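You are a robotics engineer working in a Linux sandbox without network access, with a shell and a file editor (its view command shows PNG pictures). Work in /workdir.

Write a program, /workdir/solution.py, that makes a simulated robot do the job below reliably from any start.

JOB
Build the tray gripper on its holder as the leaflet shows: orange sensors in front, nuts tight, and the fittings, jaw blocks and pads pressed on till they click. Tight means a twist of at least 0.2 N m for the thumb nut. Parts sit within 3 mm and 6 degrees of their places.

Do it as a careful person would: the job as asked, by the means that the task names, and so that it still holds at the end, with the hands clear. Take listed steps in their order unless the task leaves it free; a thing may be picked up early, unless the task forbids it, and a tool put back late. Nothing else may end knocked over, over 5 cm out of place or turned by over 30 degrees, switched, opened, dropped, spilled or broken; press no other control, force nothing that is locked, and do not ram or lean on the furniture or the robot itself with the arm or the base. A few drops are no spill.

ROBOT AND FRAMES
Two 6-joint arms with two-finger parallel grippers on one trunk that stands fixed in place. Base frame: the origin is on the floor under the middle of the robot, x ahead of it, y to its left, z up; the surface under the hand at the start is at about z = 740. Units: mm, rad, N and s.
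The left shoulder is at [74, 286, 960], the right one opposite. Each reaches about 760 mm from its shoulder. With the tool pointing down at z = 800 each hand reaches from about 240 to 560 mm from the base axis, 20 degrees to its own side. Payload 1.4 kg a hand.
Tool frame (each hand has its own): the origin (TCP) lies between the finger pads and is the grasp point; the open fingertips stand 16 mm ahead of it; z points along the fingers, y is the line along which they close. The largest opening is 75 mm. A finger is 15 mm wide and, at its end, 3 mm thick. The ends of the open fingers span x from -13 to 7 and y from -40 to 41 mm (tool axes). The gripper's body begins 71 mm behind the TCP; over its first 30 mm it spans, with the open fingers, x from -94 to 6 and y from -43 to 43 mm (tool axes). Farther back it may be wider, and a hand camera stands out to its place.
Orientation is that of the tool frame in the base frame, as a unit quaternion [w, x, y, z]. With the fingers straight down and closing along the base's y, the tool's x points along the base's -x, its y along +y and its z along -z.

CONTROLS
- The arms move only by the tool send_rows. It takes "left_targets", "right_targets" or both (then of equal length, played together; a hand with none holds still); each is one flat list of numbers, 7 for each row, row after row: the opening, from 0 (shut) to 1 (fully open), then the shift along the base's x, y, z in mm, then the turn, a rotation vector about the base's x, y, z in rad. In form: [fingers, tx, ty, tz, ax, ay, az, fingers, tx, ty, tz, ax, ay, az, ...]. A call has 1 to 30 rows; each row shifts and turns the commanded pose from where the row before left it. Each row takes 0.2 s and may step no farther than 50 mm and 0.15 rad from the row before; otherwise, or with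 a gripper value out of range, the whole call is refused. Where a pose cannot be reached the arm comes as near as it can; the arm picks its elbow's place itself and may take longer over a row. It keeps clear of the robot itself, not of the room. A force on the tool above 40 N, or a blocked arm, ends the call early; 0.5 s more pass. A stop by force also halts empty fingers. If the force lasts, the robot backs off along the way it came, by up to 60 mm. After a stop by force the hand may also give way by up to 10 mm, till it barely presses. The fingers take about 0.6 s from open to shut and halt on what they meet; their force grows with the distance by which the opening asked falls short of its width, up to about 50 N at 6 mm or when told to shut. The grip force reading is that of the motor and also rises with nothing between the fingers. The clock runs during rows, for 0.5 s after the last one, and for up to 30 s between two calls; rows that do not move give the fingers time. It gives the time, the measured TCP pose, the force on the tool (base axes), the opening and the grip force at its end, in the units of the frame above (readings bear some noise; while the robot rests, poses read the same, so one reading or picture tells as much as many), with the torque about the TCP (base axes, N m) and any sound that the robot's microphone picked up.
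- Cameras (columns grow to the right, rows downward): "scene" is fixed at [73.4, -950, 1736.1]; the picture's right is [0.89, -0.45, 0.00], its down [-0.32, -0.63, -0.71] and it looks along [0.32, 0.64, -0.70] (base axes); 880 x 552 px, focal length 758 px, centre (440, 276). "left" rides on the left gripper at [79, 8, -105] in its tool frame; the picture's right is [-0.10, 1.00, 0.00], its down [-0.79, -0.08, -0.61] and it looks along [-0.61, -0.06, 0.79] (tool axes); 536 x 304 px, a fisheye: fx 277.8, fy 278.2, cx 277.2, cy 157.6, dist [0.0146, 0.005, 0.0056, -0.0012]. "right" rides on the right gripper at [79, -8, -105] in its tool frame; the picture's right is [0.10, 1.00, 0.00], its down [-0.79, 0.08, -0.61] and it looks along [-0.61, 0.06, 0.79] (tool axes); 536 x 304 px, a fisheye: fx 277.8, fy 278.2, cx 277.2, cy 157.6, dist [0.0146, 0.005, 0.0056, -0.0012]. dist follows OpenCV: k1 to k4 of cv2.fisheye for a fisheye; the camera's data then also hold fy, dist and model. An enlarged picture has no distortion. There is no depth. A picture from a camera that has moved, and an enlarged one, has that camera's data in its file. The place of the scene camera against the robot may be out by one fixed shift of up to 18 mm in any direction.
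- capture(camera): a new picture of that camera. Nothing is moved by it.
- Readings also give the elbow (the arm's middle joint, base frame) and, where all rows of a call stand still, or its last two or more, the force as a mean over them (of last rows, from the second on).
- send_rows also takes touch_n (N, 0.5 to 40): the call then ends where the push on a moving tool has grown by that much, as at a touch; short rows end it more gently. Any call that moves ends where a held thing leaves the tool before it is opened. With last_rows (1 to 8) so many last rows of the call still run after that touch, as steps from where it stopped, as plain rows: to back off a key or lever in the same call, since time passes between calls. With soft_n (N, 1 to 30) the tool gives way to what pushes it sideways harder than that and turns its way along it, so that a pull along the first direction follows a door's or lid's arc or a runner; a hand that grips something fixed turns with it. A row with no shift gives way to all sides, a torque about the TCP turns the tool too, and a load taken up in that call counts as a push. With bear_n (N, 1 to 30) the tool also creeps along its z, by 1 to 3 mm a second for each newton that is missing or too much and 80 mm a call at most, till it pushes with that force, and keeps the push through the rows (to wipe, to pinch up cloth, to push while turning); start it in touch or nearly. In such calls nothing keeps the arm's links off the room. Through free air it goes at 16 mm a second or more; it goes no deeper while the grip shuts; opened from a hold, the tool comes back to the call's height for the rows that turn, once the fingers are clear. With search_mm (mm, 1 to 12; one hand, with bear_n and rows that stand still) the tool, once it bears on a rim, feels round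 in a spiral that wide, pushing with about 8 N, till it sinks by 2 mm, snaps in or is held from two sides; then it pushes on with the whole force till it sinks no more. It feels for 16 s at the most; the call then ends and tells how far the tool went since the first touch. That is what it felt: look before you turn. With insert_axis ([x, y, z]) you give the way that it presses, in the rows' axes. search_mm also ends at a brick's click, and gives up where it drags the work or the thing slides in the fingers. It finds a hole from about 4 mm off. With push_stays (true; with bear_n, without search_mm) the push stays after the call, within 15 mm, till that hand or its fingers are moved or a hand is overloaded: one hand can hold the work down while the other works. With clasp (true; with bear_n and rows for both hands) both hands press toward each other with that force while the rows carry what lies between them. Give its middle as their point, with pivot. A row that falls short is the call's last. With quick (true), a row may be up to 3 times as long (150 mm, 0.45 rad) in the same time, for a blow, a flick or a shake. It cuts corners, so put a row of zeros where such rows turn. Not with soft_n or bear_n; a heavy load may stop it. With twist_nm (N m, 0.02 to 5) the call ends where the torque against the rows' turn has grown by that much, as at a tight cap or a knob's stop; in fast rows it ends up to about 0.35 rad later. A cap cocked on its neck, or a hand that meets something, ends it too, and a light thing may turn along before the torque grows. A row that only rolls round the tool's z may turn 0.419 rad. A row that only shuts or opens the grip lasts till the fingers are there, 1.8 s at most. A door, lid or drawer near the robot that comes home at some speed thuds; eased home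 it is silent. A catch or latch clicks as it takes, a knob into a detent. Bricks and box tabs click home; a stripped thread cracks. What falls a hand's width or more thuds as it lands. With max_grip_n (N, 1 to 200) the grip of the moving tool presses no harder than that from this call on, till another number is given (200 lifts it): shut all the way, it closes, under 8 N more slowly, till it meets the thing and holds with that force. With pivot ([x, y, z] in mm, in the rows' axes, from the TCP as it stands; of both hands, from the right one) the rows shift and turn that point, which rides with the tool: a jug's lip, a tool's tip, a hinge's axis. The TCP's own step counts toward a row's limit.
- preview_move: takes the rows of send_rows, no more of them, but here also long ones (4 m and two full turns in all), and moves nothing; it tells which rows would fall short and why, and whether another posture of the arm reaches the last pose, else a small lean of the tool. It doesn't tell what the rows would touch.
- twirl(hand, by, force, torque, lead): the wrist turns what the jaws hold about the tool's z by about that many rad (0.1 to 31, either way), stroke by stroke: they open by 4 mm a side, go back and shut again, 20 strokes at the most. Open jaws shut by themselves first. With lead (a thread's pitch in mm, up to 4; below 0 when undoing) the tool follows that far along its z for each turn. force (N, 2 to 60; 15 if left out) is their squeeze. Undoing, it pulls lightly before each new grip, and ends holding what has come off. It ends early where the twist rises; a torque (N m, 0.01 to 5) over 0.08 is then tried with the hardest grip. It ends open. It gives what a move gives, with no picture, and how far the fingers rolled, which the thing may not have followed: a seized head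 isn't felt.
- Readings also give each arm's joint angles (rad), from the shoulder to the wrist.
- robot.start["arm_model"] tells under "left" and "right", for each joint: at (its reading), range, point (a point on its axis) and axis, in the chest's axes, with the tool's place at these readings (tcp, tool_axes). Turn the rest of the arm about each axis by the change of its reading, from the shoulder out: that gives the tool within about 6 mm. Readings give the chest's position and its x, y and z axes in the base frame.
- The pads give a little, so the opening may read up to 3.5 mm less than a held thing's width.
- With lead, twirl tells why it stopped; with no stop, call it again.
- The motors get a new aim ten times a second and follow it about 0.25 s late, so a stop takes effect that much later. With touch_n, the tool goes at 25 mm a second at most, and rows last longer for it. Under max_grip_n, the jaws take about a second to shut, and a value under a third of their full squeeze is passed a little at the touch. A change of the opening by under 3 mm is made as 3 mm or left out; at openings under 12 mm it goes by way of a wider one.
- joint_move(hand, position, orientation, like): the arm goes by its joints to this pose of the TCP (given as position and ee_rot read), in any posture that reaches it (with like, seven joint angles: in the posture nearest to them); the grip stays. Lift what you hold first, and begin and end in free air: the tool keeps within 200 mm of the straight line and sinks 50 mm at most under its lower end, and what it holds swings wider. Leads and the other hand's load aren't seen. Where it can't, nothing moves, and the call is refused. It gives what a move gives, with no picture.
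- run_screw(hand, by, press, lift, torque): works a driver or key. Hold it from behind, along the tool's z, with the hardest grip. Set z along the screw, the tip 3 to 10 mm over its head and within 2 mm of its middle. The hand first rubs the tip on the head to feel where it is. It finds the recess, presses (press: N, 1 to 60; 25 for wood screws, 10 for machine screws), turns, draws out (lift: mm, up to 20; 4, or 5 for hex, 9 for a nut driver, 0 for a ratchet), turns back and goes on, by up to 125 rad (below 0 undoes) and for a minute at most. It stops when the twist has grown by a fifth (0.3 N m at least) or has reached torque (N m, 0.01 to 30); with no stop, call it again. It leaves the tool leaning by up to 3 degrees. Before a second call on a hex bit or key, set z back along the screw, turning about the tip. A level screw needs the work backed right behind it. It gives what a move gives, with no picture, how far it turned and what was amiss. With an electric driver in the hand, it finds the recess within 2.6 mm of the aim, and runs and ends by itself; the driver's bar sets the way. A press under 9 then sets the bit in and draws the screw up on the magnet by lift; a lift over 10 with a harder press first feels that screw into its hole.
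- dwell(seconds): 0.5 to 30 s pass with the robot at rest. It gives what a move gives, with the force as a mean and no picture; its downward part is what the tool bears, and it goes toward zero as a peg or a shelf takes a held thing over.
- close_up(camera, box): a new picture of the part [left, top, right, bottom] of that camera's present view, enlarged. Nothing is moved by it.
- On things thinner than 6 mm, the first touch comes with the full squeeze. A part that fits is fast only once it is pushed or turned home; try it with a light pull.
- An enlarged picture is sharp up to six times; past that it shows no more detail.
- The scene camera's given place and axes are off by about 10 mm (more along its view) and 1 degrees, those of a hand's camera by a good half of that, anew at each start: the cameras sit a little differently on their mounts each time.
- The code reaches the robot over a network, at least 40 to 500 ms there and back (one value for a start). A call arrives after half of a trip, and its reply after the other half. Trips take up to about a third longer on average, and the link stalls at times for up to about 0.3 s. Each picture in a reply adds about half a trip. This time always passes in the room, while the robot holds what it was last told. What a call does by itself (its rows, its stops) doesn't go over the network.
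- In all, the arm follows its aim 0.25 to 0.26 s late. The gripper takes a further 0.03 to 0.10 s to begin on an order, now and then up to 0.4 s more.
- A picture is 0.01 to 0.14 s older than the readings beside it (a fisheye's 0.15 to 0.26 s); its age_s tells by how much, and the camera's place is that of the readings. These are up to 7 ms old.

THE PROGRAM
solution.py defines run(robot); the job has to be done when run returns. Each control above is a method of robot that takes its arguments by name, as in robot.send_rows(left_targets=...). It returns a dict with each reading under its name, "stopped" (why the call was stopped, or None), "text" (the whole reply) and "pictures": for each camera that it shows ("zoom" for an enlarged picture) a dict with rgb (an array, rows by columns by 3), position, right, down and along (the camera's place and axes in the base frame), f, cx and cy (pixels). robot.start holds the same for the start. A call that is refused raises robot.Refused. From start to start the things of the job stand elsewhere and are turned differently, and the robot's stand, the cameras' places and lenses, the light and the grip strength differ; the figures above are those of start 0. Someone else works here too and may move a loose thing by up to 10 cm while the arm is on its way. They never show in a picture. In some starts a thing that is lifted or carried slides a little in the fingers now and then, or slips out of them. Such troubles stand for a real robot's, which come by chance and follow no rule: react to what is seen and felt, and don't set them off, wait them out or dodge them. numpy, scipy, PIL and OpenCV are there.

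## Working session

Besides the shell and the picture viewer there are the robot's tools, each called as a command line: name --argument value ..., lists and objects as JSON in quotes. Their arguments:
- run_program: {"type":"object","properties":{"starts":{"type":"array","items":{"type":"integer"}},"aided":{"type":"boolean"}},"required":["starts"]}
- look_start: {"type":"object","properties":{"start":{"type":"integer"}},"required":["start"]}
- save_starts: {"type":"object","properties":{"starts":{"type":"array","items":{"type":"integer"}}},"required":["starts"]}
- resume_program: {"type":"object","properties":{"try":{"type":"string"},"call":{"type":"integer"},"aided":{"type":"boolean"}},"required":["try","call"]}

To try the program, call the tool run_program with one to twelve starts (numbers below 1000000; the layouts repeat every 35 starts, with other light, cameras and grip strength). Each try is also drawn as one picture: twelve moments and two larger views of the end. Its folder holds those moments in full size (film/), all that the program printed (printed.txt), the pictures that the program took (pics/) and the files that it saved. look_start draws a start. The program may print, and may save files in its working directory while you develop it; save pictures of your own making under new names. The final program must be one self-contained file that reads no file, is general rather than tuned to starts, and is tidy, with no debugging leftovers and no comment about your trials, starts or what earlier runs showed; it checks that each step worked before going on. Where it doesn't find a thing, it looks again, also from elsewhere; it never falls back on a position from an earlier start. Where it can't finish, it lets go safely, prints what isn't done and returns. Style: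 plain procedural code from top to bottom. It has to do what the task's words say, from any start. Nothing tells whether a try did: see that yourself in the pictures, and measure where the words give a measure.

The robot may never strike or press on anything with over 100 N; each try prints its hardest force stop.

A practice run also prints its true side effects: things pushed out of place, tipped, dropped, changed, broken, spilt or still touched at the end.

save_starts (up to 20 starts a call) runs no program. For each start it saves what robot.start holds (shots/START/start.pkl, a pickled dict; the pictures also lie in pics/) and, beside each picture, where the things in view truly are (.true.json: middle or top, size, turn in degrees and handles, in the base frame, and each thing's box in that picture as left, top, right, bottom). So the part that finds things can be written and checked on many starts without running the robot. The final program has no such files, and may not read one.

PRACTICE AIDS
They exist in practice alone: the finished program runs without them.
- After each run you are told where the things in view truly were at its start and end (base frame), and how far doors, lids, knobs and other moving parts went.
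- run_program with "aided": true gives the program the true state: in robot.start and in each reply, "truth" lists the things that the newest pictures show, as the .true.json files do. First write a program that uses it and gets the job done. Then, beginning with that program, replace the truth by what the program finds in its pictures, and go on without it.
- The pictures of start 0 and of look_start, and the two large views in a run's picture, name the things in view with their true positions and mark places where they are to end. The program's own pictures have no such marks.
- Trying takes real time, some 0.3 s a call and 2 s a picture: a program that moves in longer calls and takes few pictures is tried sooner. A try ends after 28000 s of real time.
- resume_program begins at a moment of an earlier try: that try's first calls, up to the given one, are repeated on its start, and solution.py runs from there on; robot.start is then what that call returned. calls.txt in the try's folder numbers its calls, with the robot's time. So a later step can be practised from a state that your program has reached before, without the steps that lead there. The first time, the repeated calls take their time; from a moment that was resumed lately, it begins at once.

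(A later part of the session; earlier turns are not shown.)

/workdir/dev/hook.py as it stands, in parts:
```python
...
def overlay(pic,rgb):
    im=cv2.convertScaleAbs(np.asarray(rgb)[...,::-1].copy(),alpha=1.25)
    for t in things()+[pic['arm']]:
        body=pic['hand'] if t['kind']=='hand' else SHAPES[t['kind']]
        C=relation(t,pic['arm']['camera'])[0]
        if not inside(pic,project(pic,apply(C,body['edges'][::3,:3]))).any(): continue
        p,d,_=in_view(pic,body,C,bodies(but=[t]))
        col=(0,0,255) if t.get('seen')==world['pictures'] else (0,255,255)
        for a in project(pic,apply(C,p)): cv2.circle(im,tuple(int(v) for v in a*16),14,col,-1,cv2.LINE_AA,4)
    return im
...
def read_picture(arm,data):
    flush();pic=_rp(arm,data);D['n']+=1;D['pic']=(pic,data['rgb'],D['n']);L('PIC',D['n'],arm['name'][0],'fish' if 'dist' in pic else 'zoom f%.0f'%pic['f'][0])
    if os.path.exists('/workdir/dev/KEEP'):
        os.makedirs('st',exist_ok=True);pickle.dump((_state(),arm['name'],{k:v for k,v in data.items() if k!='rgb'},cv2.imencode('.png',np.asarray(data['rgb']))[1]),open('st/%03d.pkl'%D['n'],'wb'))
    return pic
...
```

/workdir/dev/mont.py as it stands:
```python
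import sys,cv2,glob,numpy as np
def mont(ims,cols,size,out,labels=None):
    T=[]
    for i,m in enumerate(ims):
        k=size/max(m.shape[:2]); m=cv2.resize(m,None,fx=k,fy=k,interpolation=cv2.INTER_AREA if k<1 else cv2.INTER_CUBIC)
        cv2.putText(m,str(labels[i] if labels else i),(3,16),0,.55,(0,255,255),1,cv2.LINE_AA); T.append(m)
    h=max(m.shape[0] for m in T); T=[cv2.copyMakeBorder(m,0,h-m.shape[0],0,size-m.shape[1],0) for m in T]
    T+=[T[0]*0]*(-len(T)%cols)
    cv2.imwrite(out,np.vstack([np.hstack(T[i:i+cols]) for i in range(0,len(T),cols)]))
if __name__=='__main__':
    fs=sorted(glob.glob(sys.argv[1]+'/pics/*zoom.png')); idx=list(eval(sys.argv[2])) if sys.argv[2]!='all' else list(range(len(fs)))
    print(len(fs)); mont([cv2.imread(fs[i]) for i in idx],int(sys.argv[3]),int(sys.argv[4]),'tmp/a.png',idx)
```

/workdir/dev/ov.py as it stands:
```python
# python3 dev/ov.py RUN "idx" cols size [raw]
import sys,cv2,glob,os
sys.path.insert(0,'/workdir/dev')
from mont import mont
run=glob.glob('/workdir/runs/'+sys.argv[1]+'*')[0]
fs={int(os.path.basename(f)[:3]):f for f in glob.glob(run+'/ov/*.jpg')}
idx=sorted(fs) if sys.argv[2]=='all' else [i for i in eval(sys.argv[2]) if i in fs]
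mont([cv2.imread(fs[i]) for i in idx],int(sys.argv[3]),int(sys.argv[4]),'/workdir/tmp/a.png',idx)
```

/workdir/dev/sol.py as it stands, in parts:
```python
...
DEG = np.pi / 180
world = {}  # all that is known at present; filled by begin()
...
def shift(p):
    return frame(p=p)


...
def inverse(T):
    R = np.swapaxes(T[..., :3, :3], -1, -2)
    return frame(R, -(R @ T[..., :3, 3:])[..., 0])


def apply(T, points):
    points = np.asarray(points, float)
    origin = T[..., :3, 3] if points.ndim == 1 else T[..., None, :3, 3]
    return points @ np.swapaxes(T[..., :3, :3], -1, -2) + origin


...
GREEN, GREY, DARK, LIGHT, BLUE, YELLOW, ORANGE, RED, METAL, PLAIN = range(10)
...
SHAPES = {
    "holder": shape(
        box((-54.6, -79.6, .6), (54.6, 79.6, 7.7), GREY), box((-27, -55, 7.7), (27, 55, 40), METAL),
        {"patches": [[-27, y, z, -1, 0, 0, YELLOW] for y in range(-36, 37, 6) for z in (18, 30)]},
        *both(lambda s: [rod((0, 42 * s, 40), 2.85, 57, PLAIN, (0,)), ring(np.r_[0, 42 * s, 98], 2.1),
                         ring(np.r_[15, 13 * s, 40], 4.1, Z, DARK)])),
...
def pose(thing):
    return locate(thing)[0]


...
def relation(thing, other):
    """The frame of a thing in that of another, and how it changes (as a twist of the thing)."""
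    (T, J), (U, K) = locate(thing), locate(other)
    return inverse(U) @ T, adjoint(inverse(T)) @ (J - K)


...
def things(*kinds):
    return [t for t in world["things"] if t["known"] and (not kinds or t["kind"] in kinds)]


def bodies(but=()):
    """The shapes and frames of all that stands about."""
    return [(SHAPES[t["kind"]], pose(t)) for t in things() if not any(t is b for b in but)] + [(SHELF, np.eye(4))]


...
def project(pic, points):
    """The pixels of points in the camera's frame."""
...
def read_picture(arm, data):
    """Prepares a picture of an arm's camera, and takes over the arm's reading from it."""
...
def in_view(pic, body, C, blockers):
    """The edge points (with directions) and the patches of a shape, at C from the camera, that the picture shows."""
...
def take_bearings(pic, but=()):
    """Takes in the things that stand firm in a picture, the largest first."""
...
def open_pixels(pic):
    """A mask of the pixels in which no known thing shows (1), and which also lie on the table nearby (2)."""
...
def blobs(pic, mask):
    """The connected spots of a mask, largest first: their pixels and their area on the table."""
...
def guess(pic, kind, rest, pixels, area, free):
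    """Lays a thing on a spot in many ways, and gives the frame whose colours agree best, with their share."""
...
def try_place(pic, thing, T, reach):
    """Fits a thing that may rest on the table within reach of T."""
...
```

```bash
cd /workdir; grep -E "TRUTH|EST|settle .*mid" runs/007_start0/log.txt | cut -c1-170; grep -E "TRUTH|EST" runs/007_start9/log.txt| cut -c1-170; grep -v "fit " runs/007_start0/log.txt | head -50 | cut -c1-220; python3 dev/ov.py 007_start0 all 6 330
```

```text
   0.5 c0  < settle None [433.4 -53.2 740. ] yaw-1.6 tilt0.0 mid [433.4 -53.2 788.8] n245 e0.90 c0.89 sc1.51
   1.4 c0  < settle None [ 490.4 -275.   740. ] yaw177.7 tilt0.0 mid [ 490.4 -275.   752. ] n282 e0.72 c0.98 sc1.94
   1.9 c0  < settle None [ 327.9 -330.   740. ] yaw-0.8 tilt0.0 mid [ 327.9 -330.   749. ] n377 e0.89 c0.74 sc1.30
   2.0 c0  < settle None [ 437.1 -403.   740. ] yaw179.4 tilt0.0 mid [ 437.1 -403.   758. ] n156 e0.66 c0.90 sc1.53
  13.9 c4   < settle None [324.  -46.5 740. ] yaw-62.6 tilt0.0 mid [324.  -46.5 747.5] n62 e0.65 c0.84 sc0.29
  16.5 c5   < settle None [ 371.8 -157.9  740. ] yaw-178.3 tilt0.0 mid [ 371.8 -157.9  747.5] n62 e0.71 c0.84 sc0.25
  16.7 c5   < settle None [ 387.7 -195.6  740. ] yaw-12.7 tilt0.1 mid [ 387.8 -195.6  755.3] n62 e0.95 c1.00 sc0.25
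  19.2 c6   < settle None [ 255.1 -223.   740. ] yaw95.8 tilt0.0 mid [ 255.1 -223.   756.5] n58 e0.69 c1.00 sc0.27
  21.7 c7   < settle None [ 257.  -339.5  740. ] yaw69.7 tilt0.0 mid [ 257.  -339.5  755.3] n62 e0.81 c1.00 sc0.37
  29.0 c10   < settle None [ 532.7 -433.3  740. ] yaw3.9 tilt0.0 mid [ 532.7 -433.3  749.4] n50 e0.90 c1.00 sc0.29
  38.4 c14   < settle None [ 572.4 -322.7  758.8] yaw50.4 tilt179.9 mid [ 572.4 -322.7  749.4] n67 e0.63 c1.00 sc0.27
  48.1 c18   < settle None [ 533.3 -150.1  740. ] yaw71.9 tilt0.0 mid [ 533.3 -150.1  756.5] n75 e0.68 c1.00 sc0.25
  50.9 c19   < settle None [374.8 224.8 740.1] yaw-159.5 tilt0.0 mid [374.8 224.8 760.1] n168 e0.90 c1.00 sc0.68
  51.5 c19   < settle None [514.9 249.7 772. ] yaw-151.3 tilt179.9 mid [514.9 249.7 756. ] n94 e0.76 c1.00 sc0.79
  58.8 c22   < settle None [557.4  71.6 740.1] yaw-106.2 tilt0.0 mid [557.4  71.6 745.1] n149 e1.00 c0.83 sc0.53
  59.3 c22   < settle None [593.5 169.1 740. ] yaw-0.3 tilt0.1 mid [593.4 169.1 756. ] n142 e0.90 c1.00 sc0.63
  97.7 c37  EST holder [436.4 -51.6 740. ] yaw-0.3 tilt0.0
  97.7 c37  EST rack [ 329.6 -331.2  740. ] yaw-0.3 tilt0.0
  97.7 c37  EST block [ 439.2 -401.6  740. ] yaw-179.6 tilt0.0
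  97.7 c37  EST stand [ 495.5 -267.2  740. ] yaw179.9 tilt0.0
  97.7 c37  TRUTH dowel [ 389.6 -195.9  740. ] yaw-12.7 tilt0.1 err [ 5.6 -0.9  0.3] true (384.0, -195.0, 755.0) 56.0 0
  97.7 c37  TRUTH dowel [ 260.3 -341.9  740. ] yaw69.7 tilt0.0 err [ 4.3 -1.9  0.3] true (256.0, -340.0, 755.0) 124.0 0
  97.7 c37  TRUTH adapter [557.8  67.5 739.9] yaw-106.4 tilt0.1 err [ 7.9 -1.5 -0.1] true (550.0, 69.0, 745.0) 164.0 0
  97.7 c37  TRUTH head [378.2 221.  740.2] yaw-160.3 tilt0.1 err [ 8.2 -1.   0.2] true (370.0, 222.0, 760.0) 110.0 0
  97.7 c37  TRUTH nut [324.8 -47.1 740. ] yaw-62.2 tilt0.0 err [ 6.8 -0.1  0.5] true (318.0, -47.0, 747.0) -47.0 0
  97.7 c37  TRUTH nut [ 373.6 -158.3  740. ] yaw-177.8 tilt0.0 err [  55.6 -111.3    0.5] true (318.0, -47.0, 747.0) -47.0 0
  97.7 c37  TRUTH fitting [ 305.8 -307.1  746. ] yaw-0.3 tilt0.2 err [ 4.8 -1.2 -0.1] true (301.0, -306.0, 763.0) -90.0 0
  97.7 c37  TRUTH fitting [ 353.8 -307.4  746. ] yaw-0.3 tilt0.0 err [52.8 -1.4 -0.1] true (301.0, -306.0, 763.0) -90.0 0
  97.7 c37  TRUTH jaw [517.3 243.6 772.2] yaw-151.7 tilt179.9 err [-68.7  77.6   0.2] true (586.0, 166.0, 756.0) -90.0 0
  97.7 c37  TRUTH jaw [594.  164.1 740. ] yaw-0.4 tilt0.0 err [ 8.  -1.9 -0. ] true (586.0, 166.0, 756.0) -90.0 0
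  97.7 c37  TRUTH buffer [ 257.4 -224.8  740. ] yaw95.8 tilt0.0 err [ 5.5 -0.8 -0.5] true (252.0, -224.0, 757.0) -43.0 0
  97.7 c37  TRUTH buffer [ 533.5 -153.6  740. ] yaw71.9 tilt0.0 err [ 6.5 -2.6  0.5] true (527.0, -151.0, 756.0) -81.0 0
  97.7 c37  TRUTH sensor [ 305.5 -355.1  745. ] yaw-0.3 tilt0.1 err [ 4.5 -1.2  0.1] true (301.0, -354.0, 768.0) -90.0 0
  97.7 c37  TRUTH sensor [ 353.5 -355.4  745. ] yaw-0.3 tilt0.1 err [ 4.4 -1.4  0.1] true (349.0, -354.0, 768.0) -90.0 0
  97.7 c37  TRUTH plate [ 495.7 -245.   744. ] yaw179.8 tilt1.0 err [ 5.8 -3.  -0. ] true (490.0, -243.0, 799.0) -90.0 2
  97.7 c37  TRUTH plate [ 495.8 -290.3  744. ] yaw179.6 tilt1.4 err [ 5.9 -2.  -0.1] true (490.0, -287.0, 799.0) -90.0 2
  97.7 c37  TRUTH pin [ 439.2 -396.4  763.8] yaw-179.6 tilt90.0 err [ 4.1 -2.5 -0.2] true (435.0, -374.0, 764.0) 90.0 92
  97.7 c37  TRUTH pin [ 439.3 -406.8  763.8] yaw-179.6 tilt90.0 err [ 4.4 -0.7 -0.2] true (435.0, -426.0, 764.0) 90.0 92
  97.7 c37  TRUTH pad [ 537.2 -434.9  740. ] yaw4.2 tilt0.0 err [ -29.8 -113.9    0.4] true (567.0, -321.0, 749.0) 140.0 0
  97.7 c37  TRUTH pad [ 573.4 -323.9  758.8] yaw50.3 tilt180.0 err [ 6.4 -2.9  0.4] true (567.0, -321.0, 749.0) 140.0 0
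 110.7 c43  EST holder [428.    5.6 740. ] yaw0.8 tilt0.0
 110.7 c43  EST rack [ 327.  -277.5  740. ] yaw0.8 tilt0.0
 110.7 c43  EST block [ 437.6 -344.   740. ] yaw1.5 tilt0.0
 110.7 c43  EST stand [ 491.5 -209.9  740. ] yaw-179.0 tilt0.0
 110.7 c43  TRUTH dowel [ 321.7 -485.3  740. ] yaw32.7 tilt0.0 err [5.7 0.7 0.3] true (316.0, -486.0, 755.0) -33.0 0
 110.7 c43  TRUTH dowel [516.6 -83.8 740. ] yaw37.5 tilt0.0 err [-0.4  6.2  0.3] true (517.0, -90.0, 755.0) 99.0 0
 110.7 c43  TRUTH adapter [556.9 123.6 739.7] yaw23.9 tilt0.1 err [-4.1  7.6 -0.3] true (561.0, 116.0, 745.0) -67.0 0
 110.7 c43  TRUTH head [381.  236.6 740.4] yaw179.0 tilt0.3 err [-4.9  4.6  0.4] true (386.0, 232.0, 760.0) 88.0 0
 110.7 c43  TRUTH nut [263.1  14.2 740. ] yaw-131.4 tilt0.0 err [-1.9  4.1  0.5] true (265.0, 10.0, 747.0) 63.0 0
 110.7 c43  TRUTH nut [296.6 -90.6 740. ] yaw135.5 tilt0.0 err [  31.6 -100.6    0.5] true (265.0, 10.0, 747.0) 63.0 0
 110.7 c43  TRUTH fitting [ 302.7 -253.9  746. ] yaw0.8 tilt0.2 err [ 1.7  2.2 -0.1] true (301.0, -256.0, 763.0) -90.0 0
 110.7 c43  TRUTH fitting [ 350.6 -253.2  746. ] yaw0.8 tilt0.0 err [49.6  2.8 -0.1] true (301.0, -256.0, 763.0) -90.0 0
 110.7 c43  TRUTH jaw [536.7 261.6 772. ] yaw-95.5 tilt180.0 err [44.7 47.6  0. ] true (492.0, 214.0, 756.0) -96.0 0
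 110.7 c43  TRUTH jaw [487.2 220.2 740. ] yaw174.5 tilt0.2 err [-4.8  6.2 -0. ] true (492.0, 214.0, 756.0) -96.0 0
 110.7 c43  TRUTH buffer [ 321.2 -169.9  744.1] yaw106.4 tilt75.1 err [ 1.5  3.8 -2.6] true (317.0, -158.0, 751.0) -179.0 104
 110.7 c43  TRUTH buffer [ 238.2 -313.5  740. ] yaw-79.4 tilt0.0 err [ 2.2  0.5 -0.5] true (236.0, -314.0, 757.0) -18.0 0
 110.7 c43  TRUTH sensor [ 303.4 -301.8  745. ] yaw0.8 tilt0.1 err [2.4 2.1 0.1] true (301.0, -304.0, 768.0) -90.0 0
 110.7 c43  TRUTH sensor [ 351.3 -301.1  745. ] yaw0.8 tilt0.1 err [2.4 2.9 0.1] true (349.0, -304.0, 768.0) -90.0 0
 110.7 c43  TRUTH plate [ 491.1 -187.7  744. ] yaw-179.0 tilt0.8 err [1.2 4.5 0. ] true (490.0, -193.0, 799.0) -90.0 2
 110.7 c43  TRUTH plate [ 491.8 -232.8  744. ] yaw-179.0 tilt1.7 err [ 1.6  4.8 -0. ] true (490.0, -236.0, 799.0) -90.0 2
 110.7 c43  TRUTH pin [ 437.9 -348.5  763.7] yaw1.9 tilt88.6 err [3.6 7.6 0.1] true (435.0, -376.0, 764.0) 90.0 92
 110.7 c43  TRUTH pin [ 437.5 -338.8  763.8] yaw1.5 tilt90.0 err [ 2.   5.  -0.2] true (435.0, -324.0, 764.0) 90.0 92
 110.7 c43  TRUTH pad [ 529.8 -374.7  740. ] yaw12.5 tilt0.1 err [ -83.2 -161.7    0.4] true (613.0, -213.0, 749.0) -4.0 0
 110.7 c43  TRUTH pad [ 614.8 -206.2  740. ] yaw86.5 tilt0.0 err [1.8 6.8 0.4] true (613.0, -213.0, 749.0) -4.0 0
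   0.2 c0  PIC 1 l fish
   0.4 c0  > settle pic holder pic
   0.5 c0  < settle None [433.4 -53.2 740. ] yaw-1.6 tilt0.0 mid [433.4 -53.2 788.8] n245 e0.90 c0.89 sc1.51
   1.4 c0  > settle pic stand pic
   1.4 c0  < settle None [ 490.4 -275.   740. ] yaw177.7 tilt0.0 mid [ 490.4 -275.   752. ] n282 e0.72 c0.98 sc1.94
   1.5 c0  PIC 2 r fish
   1.9 c0  > settle pic rack pic
   1.9 c0  < settle None [ 327.9 -330.   740. ] yaw-0.8 tilt0.0 mid [ 327.9 -330.   749. ] n377 e0.89 c0.74 sc1.30
   2.0 c0  > settle pic block pic
   2.0 c0  < settle None [ 437.1 -403.   740. ] yaw179.4 tilt0.0 mid [ 437.1 -403.   758. ] n156 e0.66 c0.90 sc1.53
   2.2 c0  > survey
   2.2 c0   > travel right [ 270. -170.  990.] yaw180.0 tilt180.0 75
   2.2 c0    > travel left None
   7.2 c1     send_ l n15 o75 [-56.5 426.5 -20.2]  -> t5.8 [212.0, 471.4, 976.9] F [-0.2, 0.2, 0.2] T [-0.02, 0.03, -0.04] gap 75.2 0.1  {"left joints allow a turn about the tool's z of": [2.094, -2.269]}
   7.2 c1    < travel True 
   9.4 c2    send_ r n5 o75 [-50.9  59.1 -11.7]  -> t7.5 [268.3, -172.7, 985.6] F [0.2, -0.2, -1.6] T [-0.02, -0.01, 0.02] gap 75.2 0.0  {"right joints allow a turn about the tool's z of": [1.571, -2.618]}
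   9.5 c2   < travel True 
  11.1 c3   PIC 3 r fish
  13.6 c4   PIC 4 r zoom f1374
  13.9 c4   > settle pic nut pic
  13.9 c4   < settle None [324.  -46.5 740. ] yaw-62.6 tilt0.0 mid [324.  -46.5 747.5] n62 e0.65 c0.84 sc0.29
  16.3 c5   PIC 5 r zoom f1581
  16.5 c5   > settle pic nut pic
  16.5 c5   < settle None [ 371.8 -157.9  740. ] yaw-178.3 tilt0.0 mid [ 371.8 -157.9  747.5] n62 e0.71 c0.84 sc0.25
  16.7 c5   > settle pic dowel pic
  16.7 c5   < settle None [ 387.7 -195.6  740. ] yaw-12.7 tilt0.1 mid [ 387.8 -195.6  755.3] n62 e0.95 c1.00 sc0.25
  18.9 c6   PIC 6 r zoom f1239
  19.2 c6   > settle pic buffer pic
  19.2 c6   < settle None [ 255.1 -223.   740. ] yaw95.8 tilt0.0 mid [ 255.1 -223.   756.5] n58 e0.69 c1.00 sc0.27
  21.4 c7   PIC 7 r zoom f1042
  21.7 c7   > settle pic dowel pic
  21.7 c7   < settle None [ 257.  -339.5  740. ] yaw69.7 tilt0.0 mid [ 257.  -339.5  755.3] n62 e0.81 c1.00 sc0.37
  21.9 c7   > travel right [ 270. -420.  990.] yaw180.0 tilt180.0 75
  24.6 c8    send_ r n9 o75 [   0.  -248.3    2.6]  -> t14.5 [268.7, -421.7, 988.5] F [0.2, -0.2, 0.9] T [-0.01, 0.03, 0.02] gap 75.2 0.1  {"right joints allow a turn about the tool's z of": [2.618, -1.571]}
  24.6 c8   < travel True 
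  26.2 c9   PIC 8 r fish
  28.6 c10   PIC 9 r zoom f1600
  29.0 c10   > settle pic pad pic
  29.0 c10   < settle None [ 532.7 -433.3  740. ] yaw3.9 tilt0.0 mid [ 532.7 -433.3  749.4] n50 e0.90 c1.00 sc0.29
  31.2 c11   PIC 10 r zoom f1607
  31.4 c11   > travel right [ 400. -420.  975.] yaw180.0 tilt168.0 75
  33.4 c12    send_ r n6 o75 [130.7   0.6 -17.1]  -> t18.9 [397.9, -421.5, 972.1] F [-1.7, -0.1, -0.2] T [0.01, 0.02, -0.04] gap 75.2 0.0  {"right joints allow a turn about the tool's z of": [2.443, -1.745]}
  33.5 c12   < travel True 
  34.9 c13   PIC 11 r fish
  37.8 c14   PIC 12 r zoom f1533
  38.4 c14   > settle pic pad pic
  38.4 c14   < settle None [ 572.4 -322.7  758.8] yaw50.4 tilt179.9 mid [ 572.4 -322.7  749.4] n67 e0.63 c1.00 sc0.27
  40.8 c15   PIC 13 r zoom f1247
  41.1 c15   > travel right [ 400. -170.  975.] yaw180.0 tilt168.0 75
  43.7 c16    send_ r n9 o75 [  0.3 251.9  -1.8]  -> t24.2 [399.6, -168.9, 970.6] F [-1.0, -1.6, -0.5] T [0.02, -0.01, 0.0] gap 75.2 0.2  {"right joints allow a turn about the tool's z of": [1.745, -2.443]}
```

View /workdir/tmp/a.png

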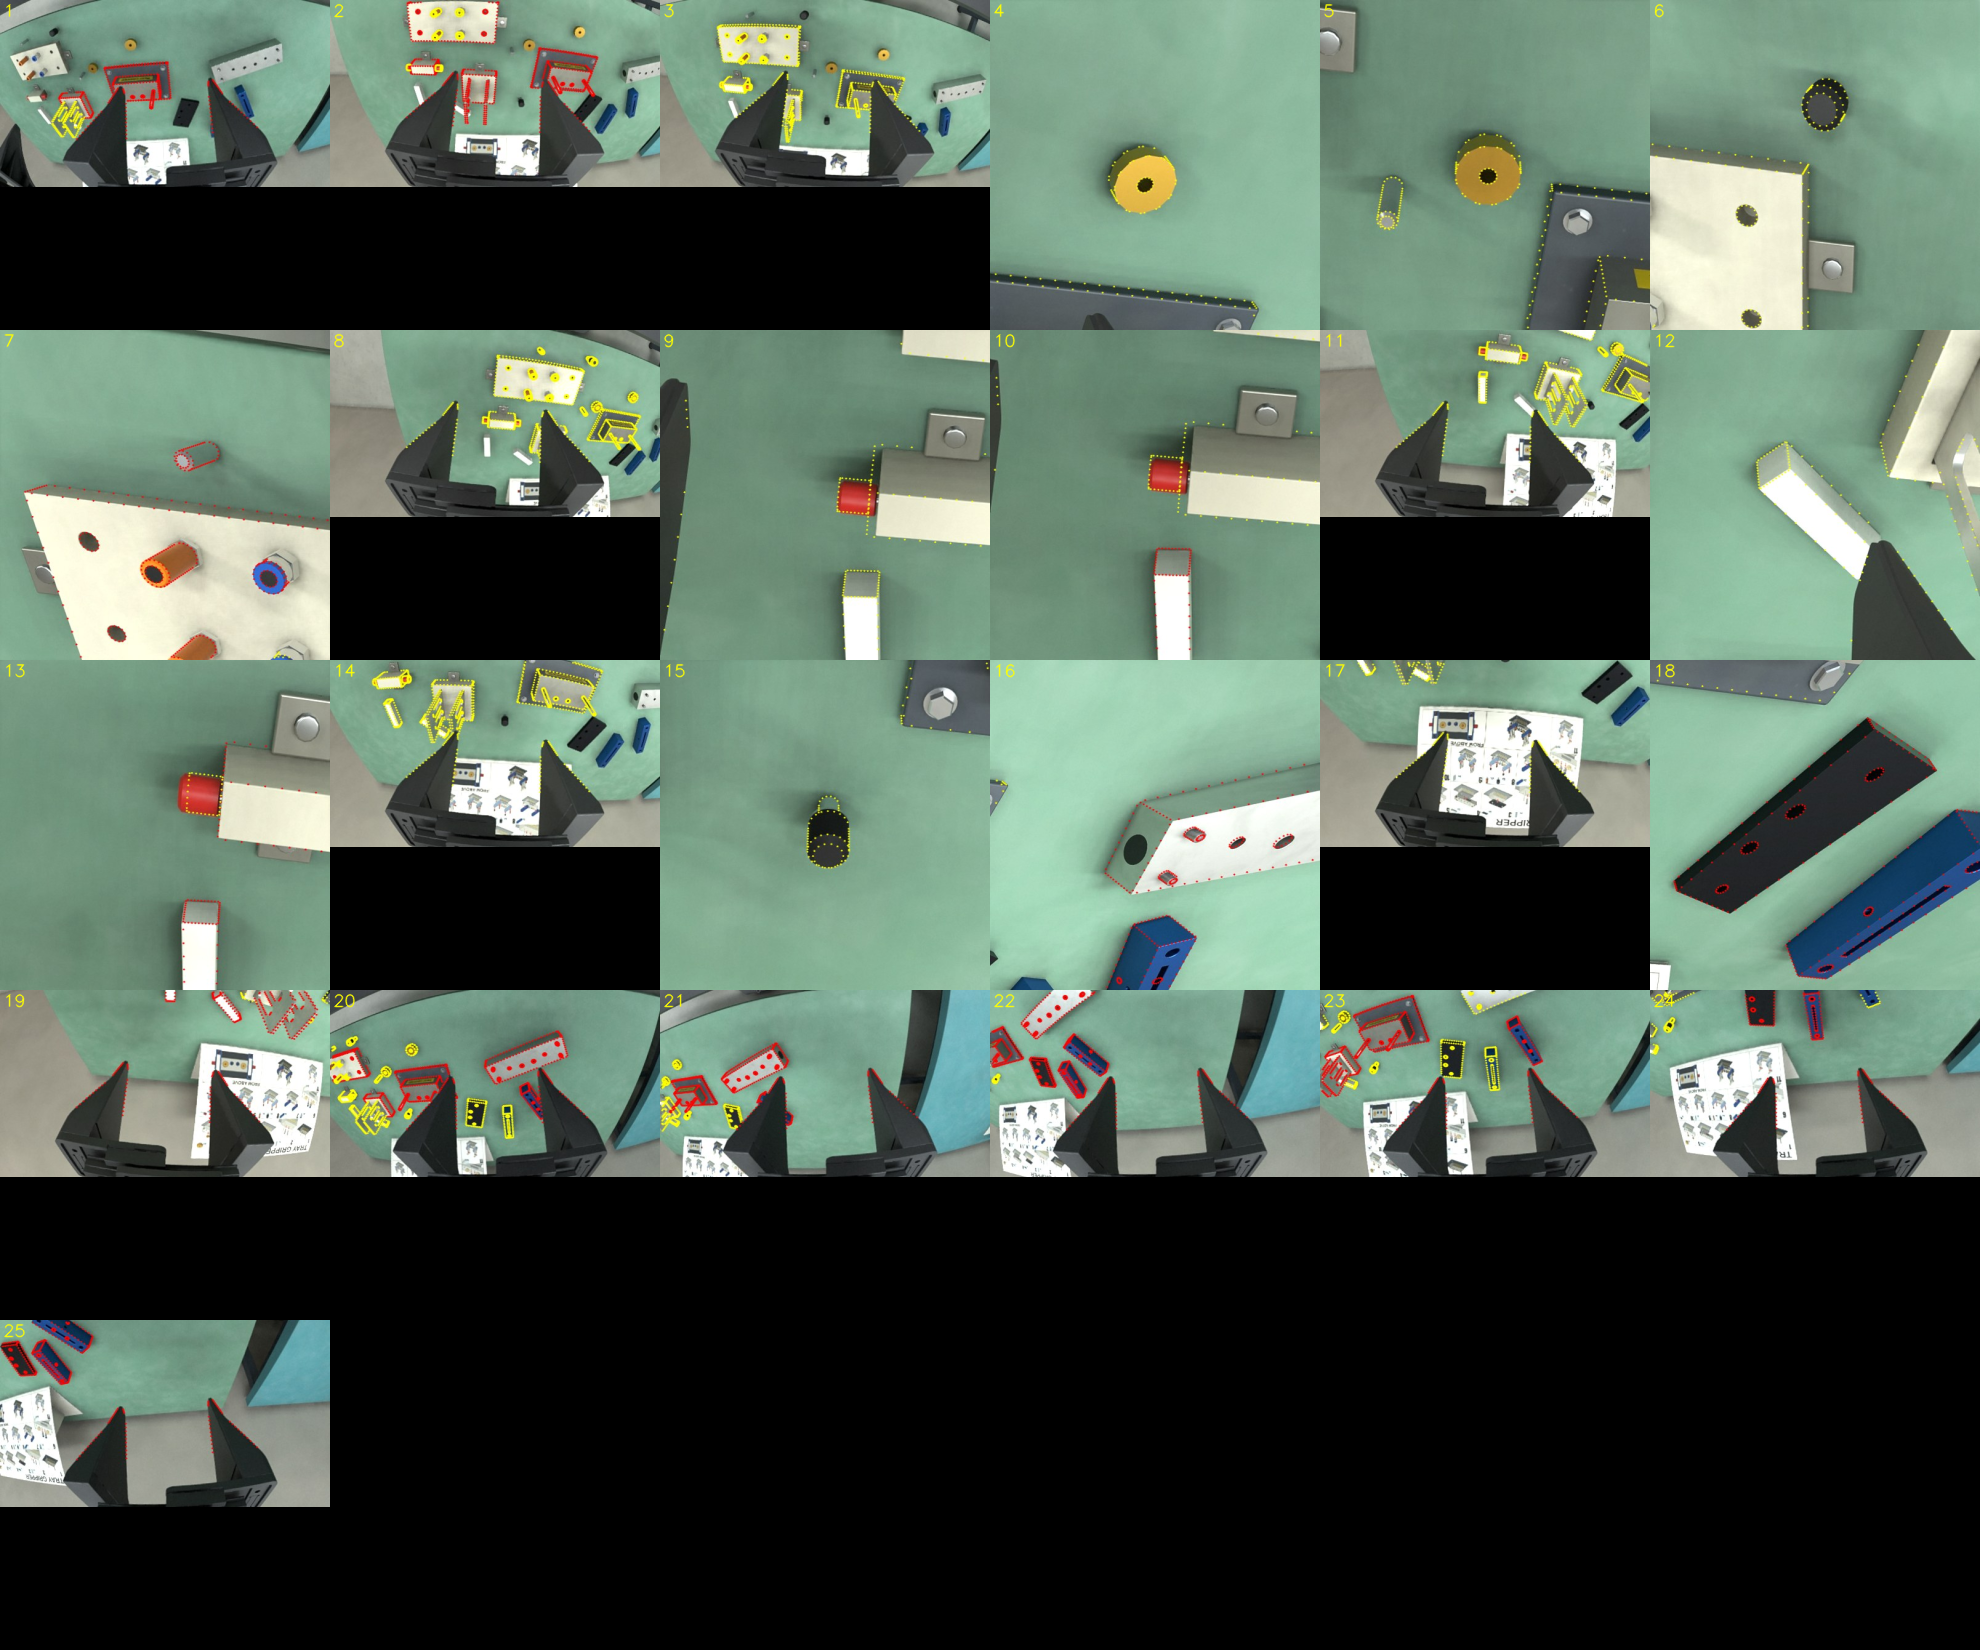

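```bash
cd /workdir; cat > dev/off.py <<'EOF'
# offline: load the state saved at a picture.  from off import *; pic,rgb=load('007_start0',14)
import sys,glob,pickle,os,time
sys.path.insert(0,'/workdir/dev')
import sol
from sol import *
from mont import mont
np.set_printoptions(precision=2,suppress=True,linewidth=200)
def desc(T): return f"{T[:3,3].round(1)} yaw{np.arctan2(T[1,0],T[0,0])/DEG:.1f} tilt{np.arccos(np.clip(T[2,2],-1,1))/DEG:.1f}"
def load(run,n):
    run=glob.glob('/workdir/runs/'+run+'*')[0]
    w,h,data,png=pickle.load(open(run+'/st/%03d.pkl'%n,'rb'));world.clear();world.update(w,grips={});data['rgb']=cv2.imdecode(png,1)
    return read_picture(world[h],data),data['rgb']
def overlay(pic,rgb,k=1,extra=(),only=None,gain=1.25):
    im=cv2.resize(cv2.convertScaleAbs(np.asarray(rgb)[...,::-1].copy(),alpha=gain),None,fx=k,fy=k,interpolation=cv2.INTER_CUBIC)
    L=[(pic['hand'] if t['kind']=='hand' else SHAPES[t['kind']],relation(t,pic['arm']['camera'])[0],bodies(but=[t]),(0,0,255) if t.get('seen')==world['pictures'] else (0,255,255)) for t in (things()+[pic['arm']] if only is None else only)]
    for body,C,bl,col in L+[(b,C,[],(255,0,255)) for b,C in extra]:
        p,d,_=in_view(pic,body,C,bl)
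        for a in project(pic,apply(C,p)): cv2.circle(im,tuple(int(v) for v in ((a+.5)*k-.5)*16),14,col,-1,cv2.LINE_AA,4)
    return im
def fd(f): return None if not f else f"n{f['count']} e{f['edges']:.2f} c{f['colours']:.2f} s{f['surprise']:.1f} "+(f"pin{f['pinned']} m{f['merit']:.2f}" if 'merit' in f else '')
def show(ims,cols,size,labels=None): mont(ims,cols,size,'/workdir/tmp/a.png',labels)
EOF
sed -i "s/D\['pic'\]=(pic,data\['rgb'\],D\['n'\])/D['pic']=(pic,data['rgb'],D['n']);pic['no']=world['pictures']/; s/t.get('seen')==world\['pictures'\]/t.get('seen')==pic['no']/" dev/hook.py
cd dev; cat > t1.py <<'EOF'
from off import *
ims=[]
for run,n in (('007_start0',14),('007_start0',17),('007_start0',11),('007_start0',24)):
    pic,rgb=load(run,n);take_bearings(pic);free=open_pixels(pic);H=pose(things('holder')[0])
    t=[t for t in world['things'] if t['kind']=='leaflet'][0]
    B=blobs(pic,(pic['colours'][0][...,LIGHT]>0)&(free>0));print([(len(p),round(a)) for p,a in B[:3]])
    T,share=guess(pic,'leaflet',np.eye(4),*B[0],free);print(desc(T),share)
    f=try_place(pic,t,T,20);print(fd(f))
    T0=H@shift((240,-114,0));f0=try_place(pic,t,T0,20);print(fd(f0),desc(inverse(H)@pose(pic['arm']['camera'])@f0['C']))
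    ims.append(overlay(pic,rgb,1.8,[(SHAPES['leaflet'],f0['C'])]+([(SHAPES['leaflet'],f['C'])] if f else [])))
show(ims,2,960)
EOF
python3 t1.py
```

```text
[(14476, 297247), (7207, 247597), (9502, 43366)]
[ 1523.4 -1071.5   740. ] yaw-106.9 tilt0.0 0.9968847352024922
NoneTraceback (most recent call last):
  File "/workdir/dev/t1.py", line 9, in <module>
    T0=H@shift((240,-114,0));f0=try_place(pic,t,T0,20);print(fd(f0),desc(inverse(H)@pose(pic['arm']['camera'])@f0['C']))
                                                                                                               ~~^^^^^
TypeError: 'NoneType' object is not subscriptable
```

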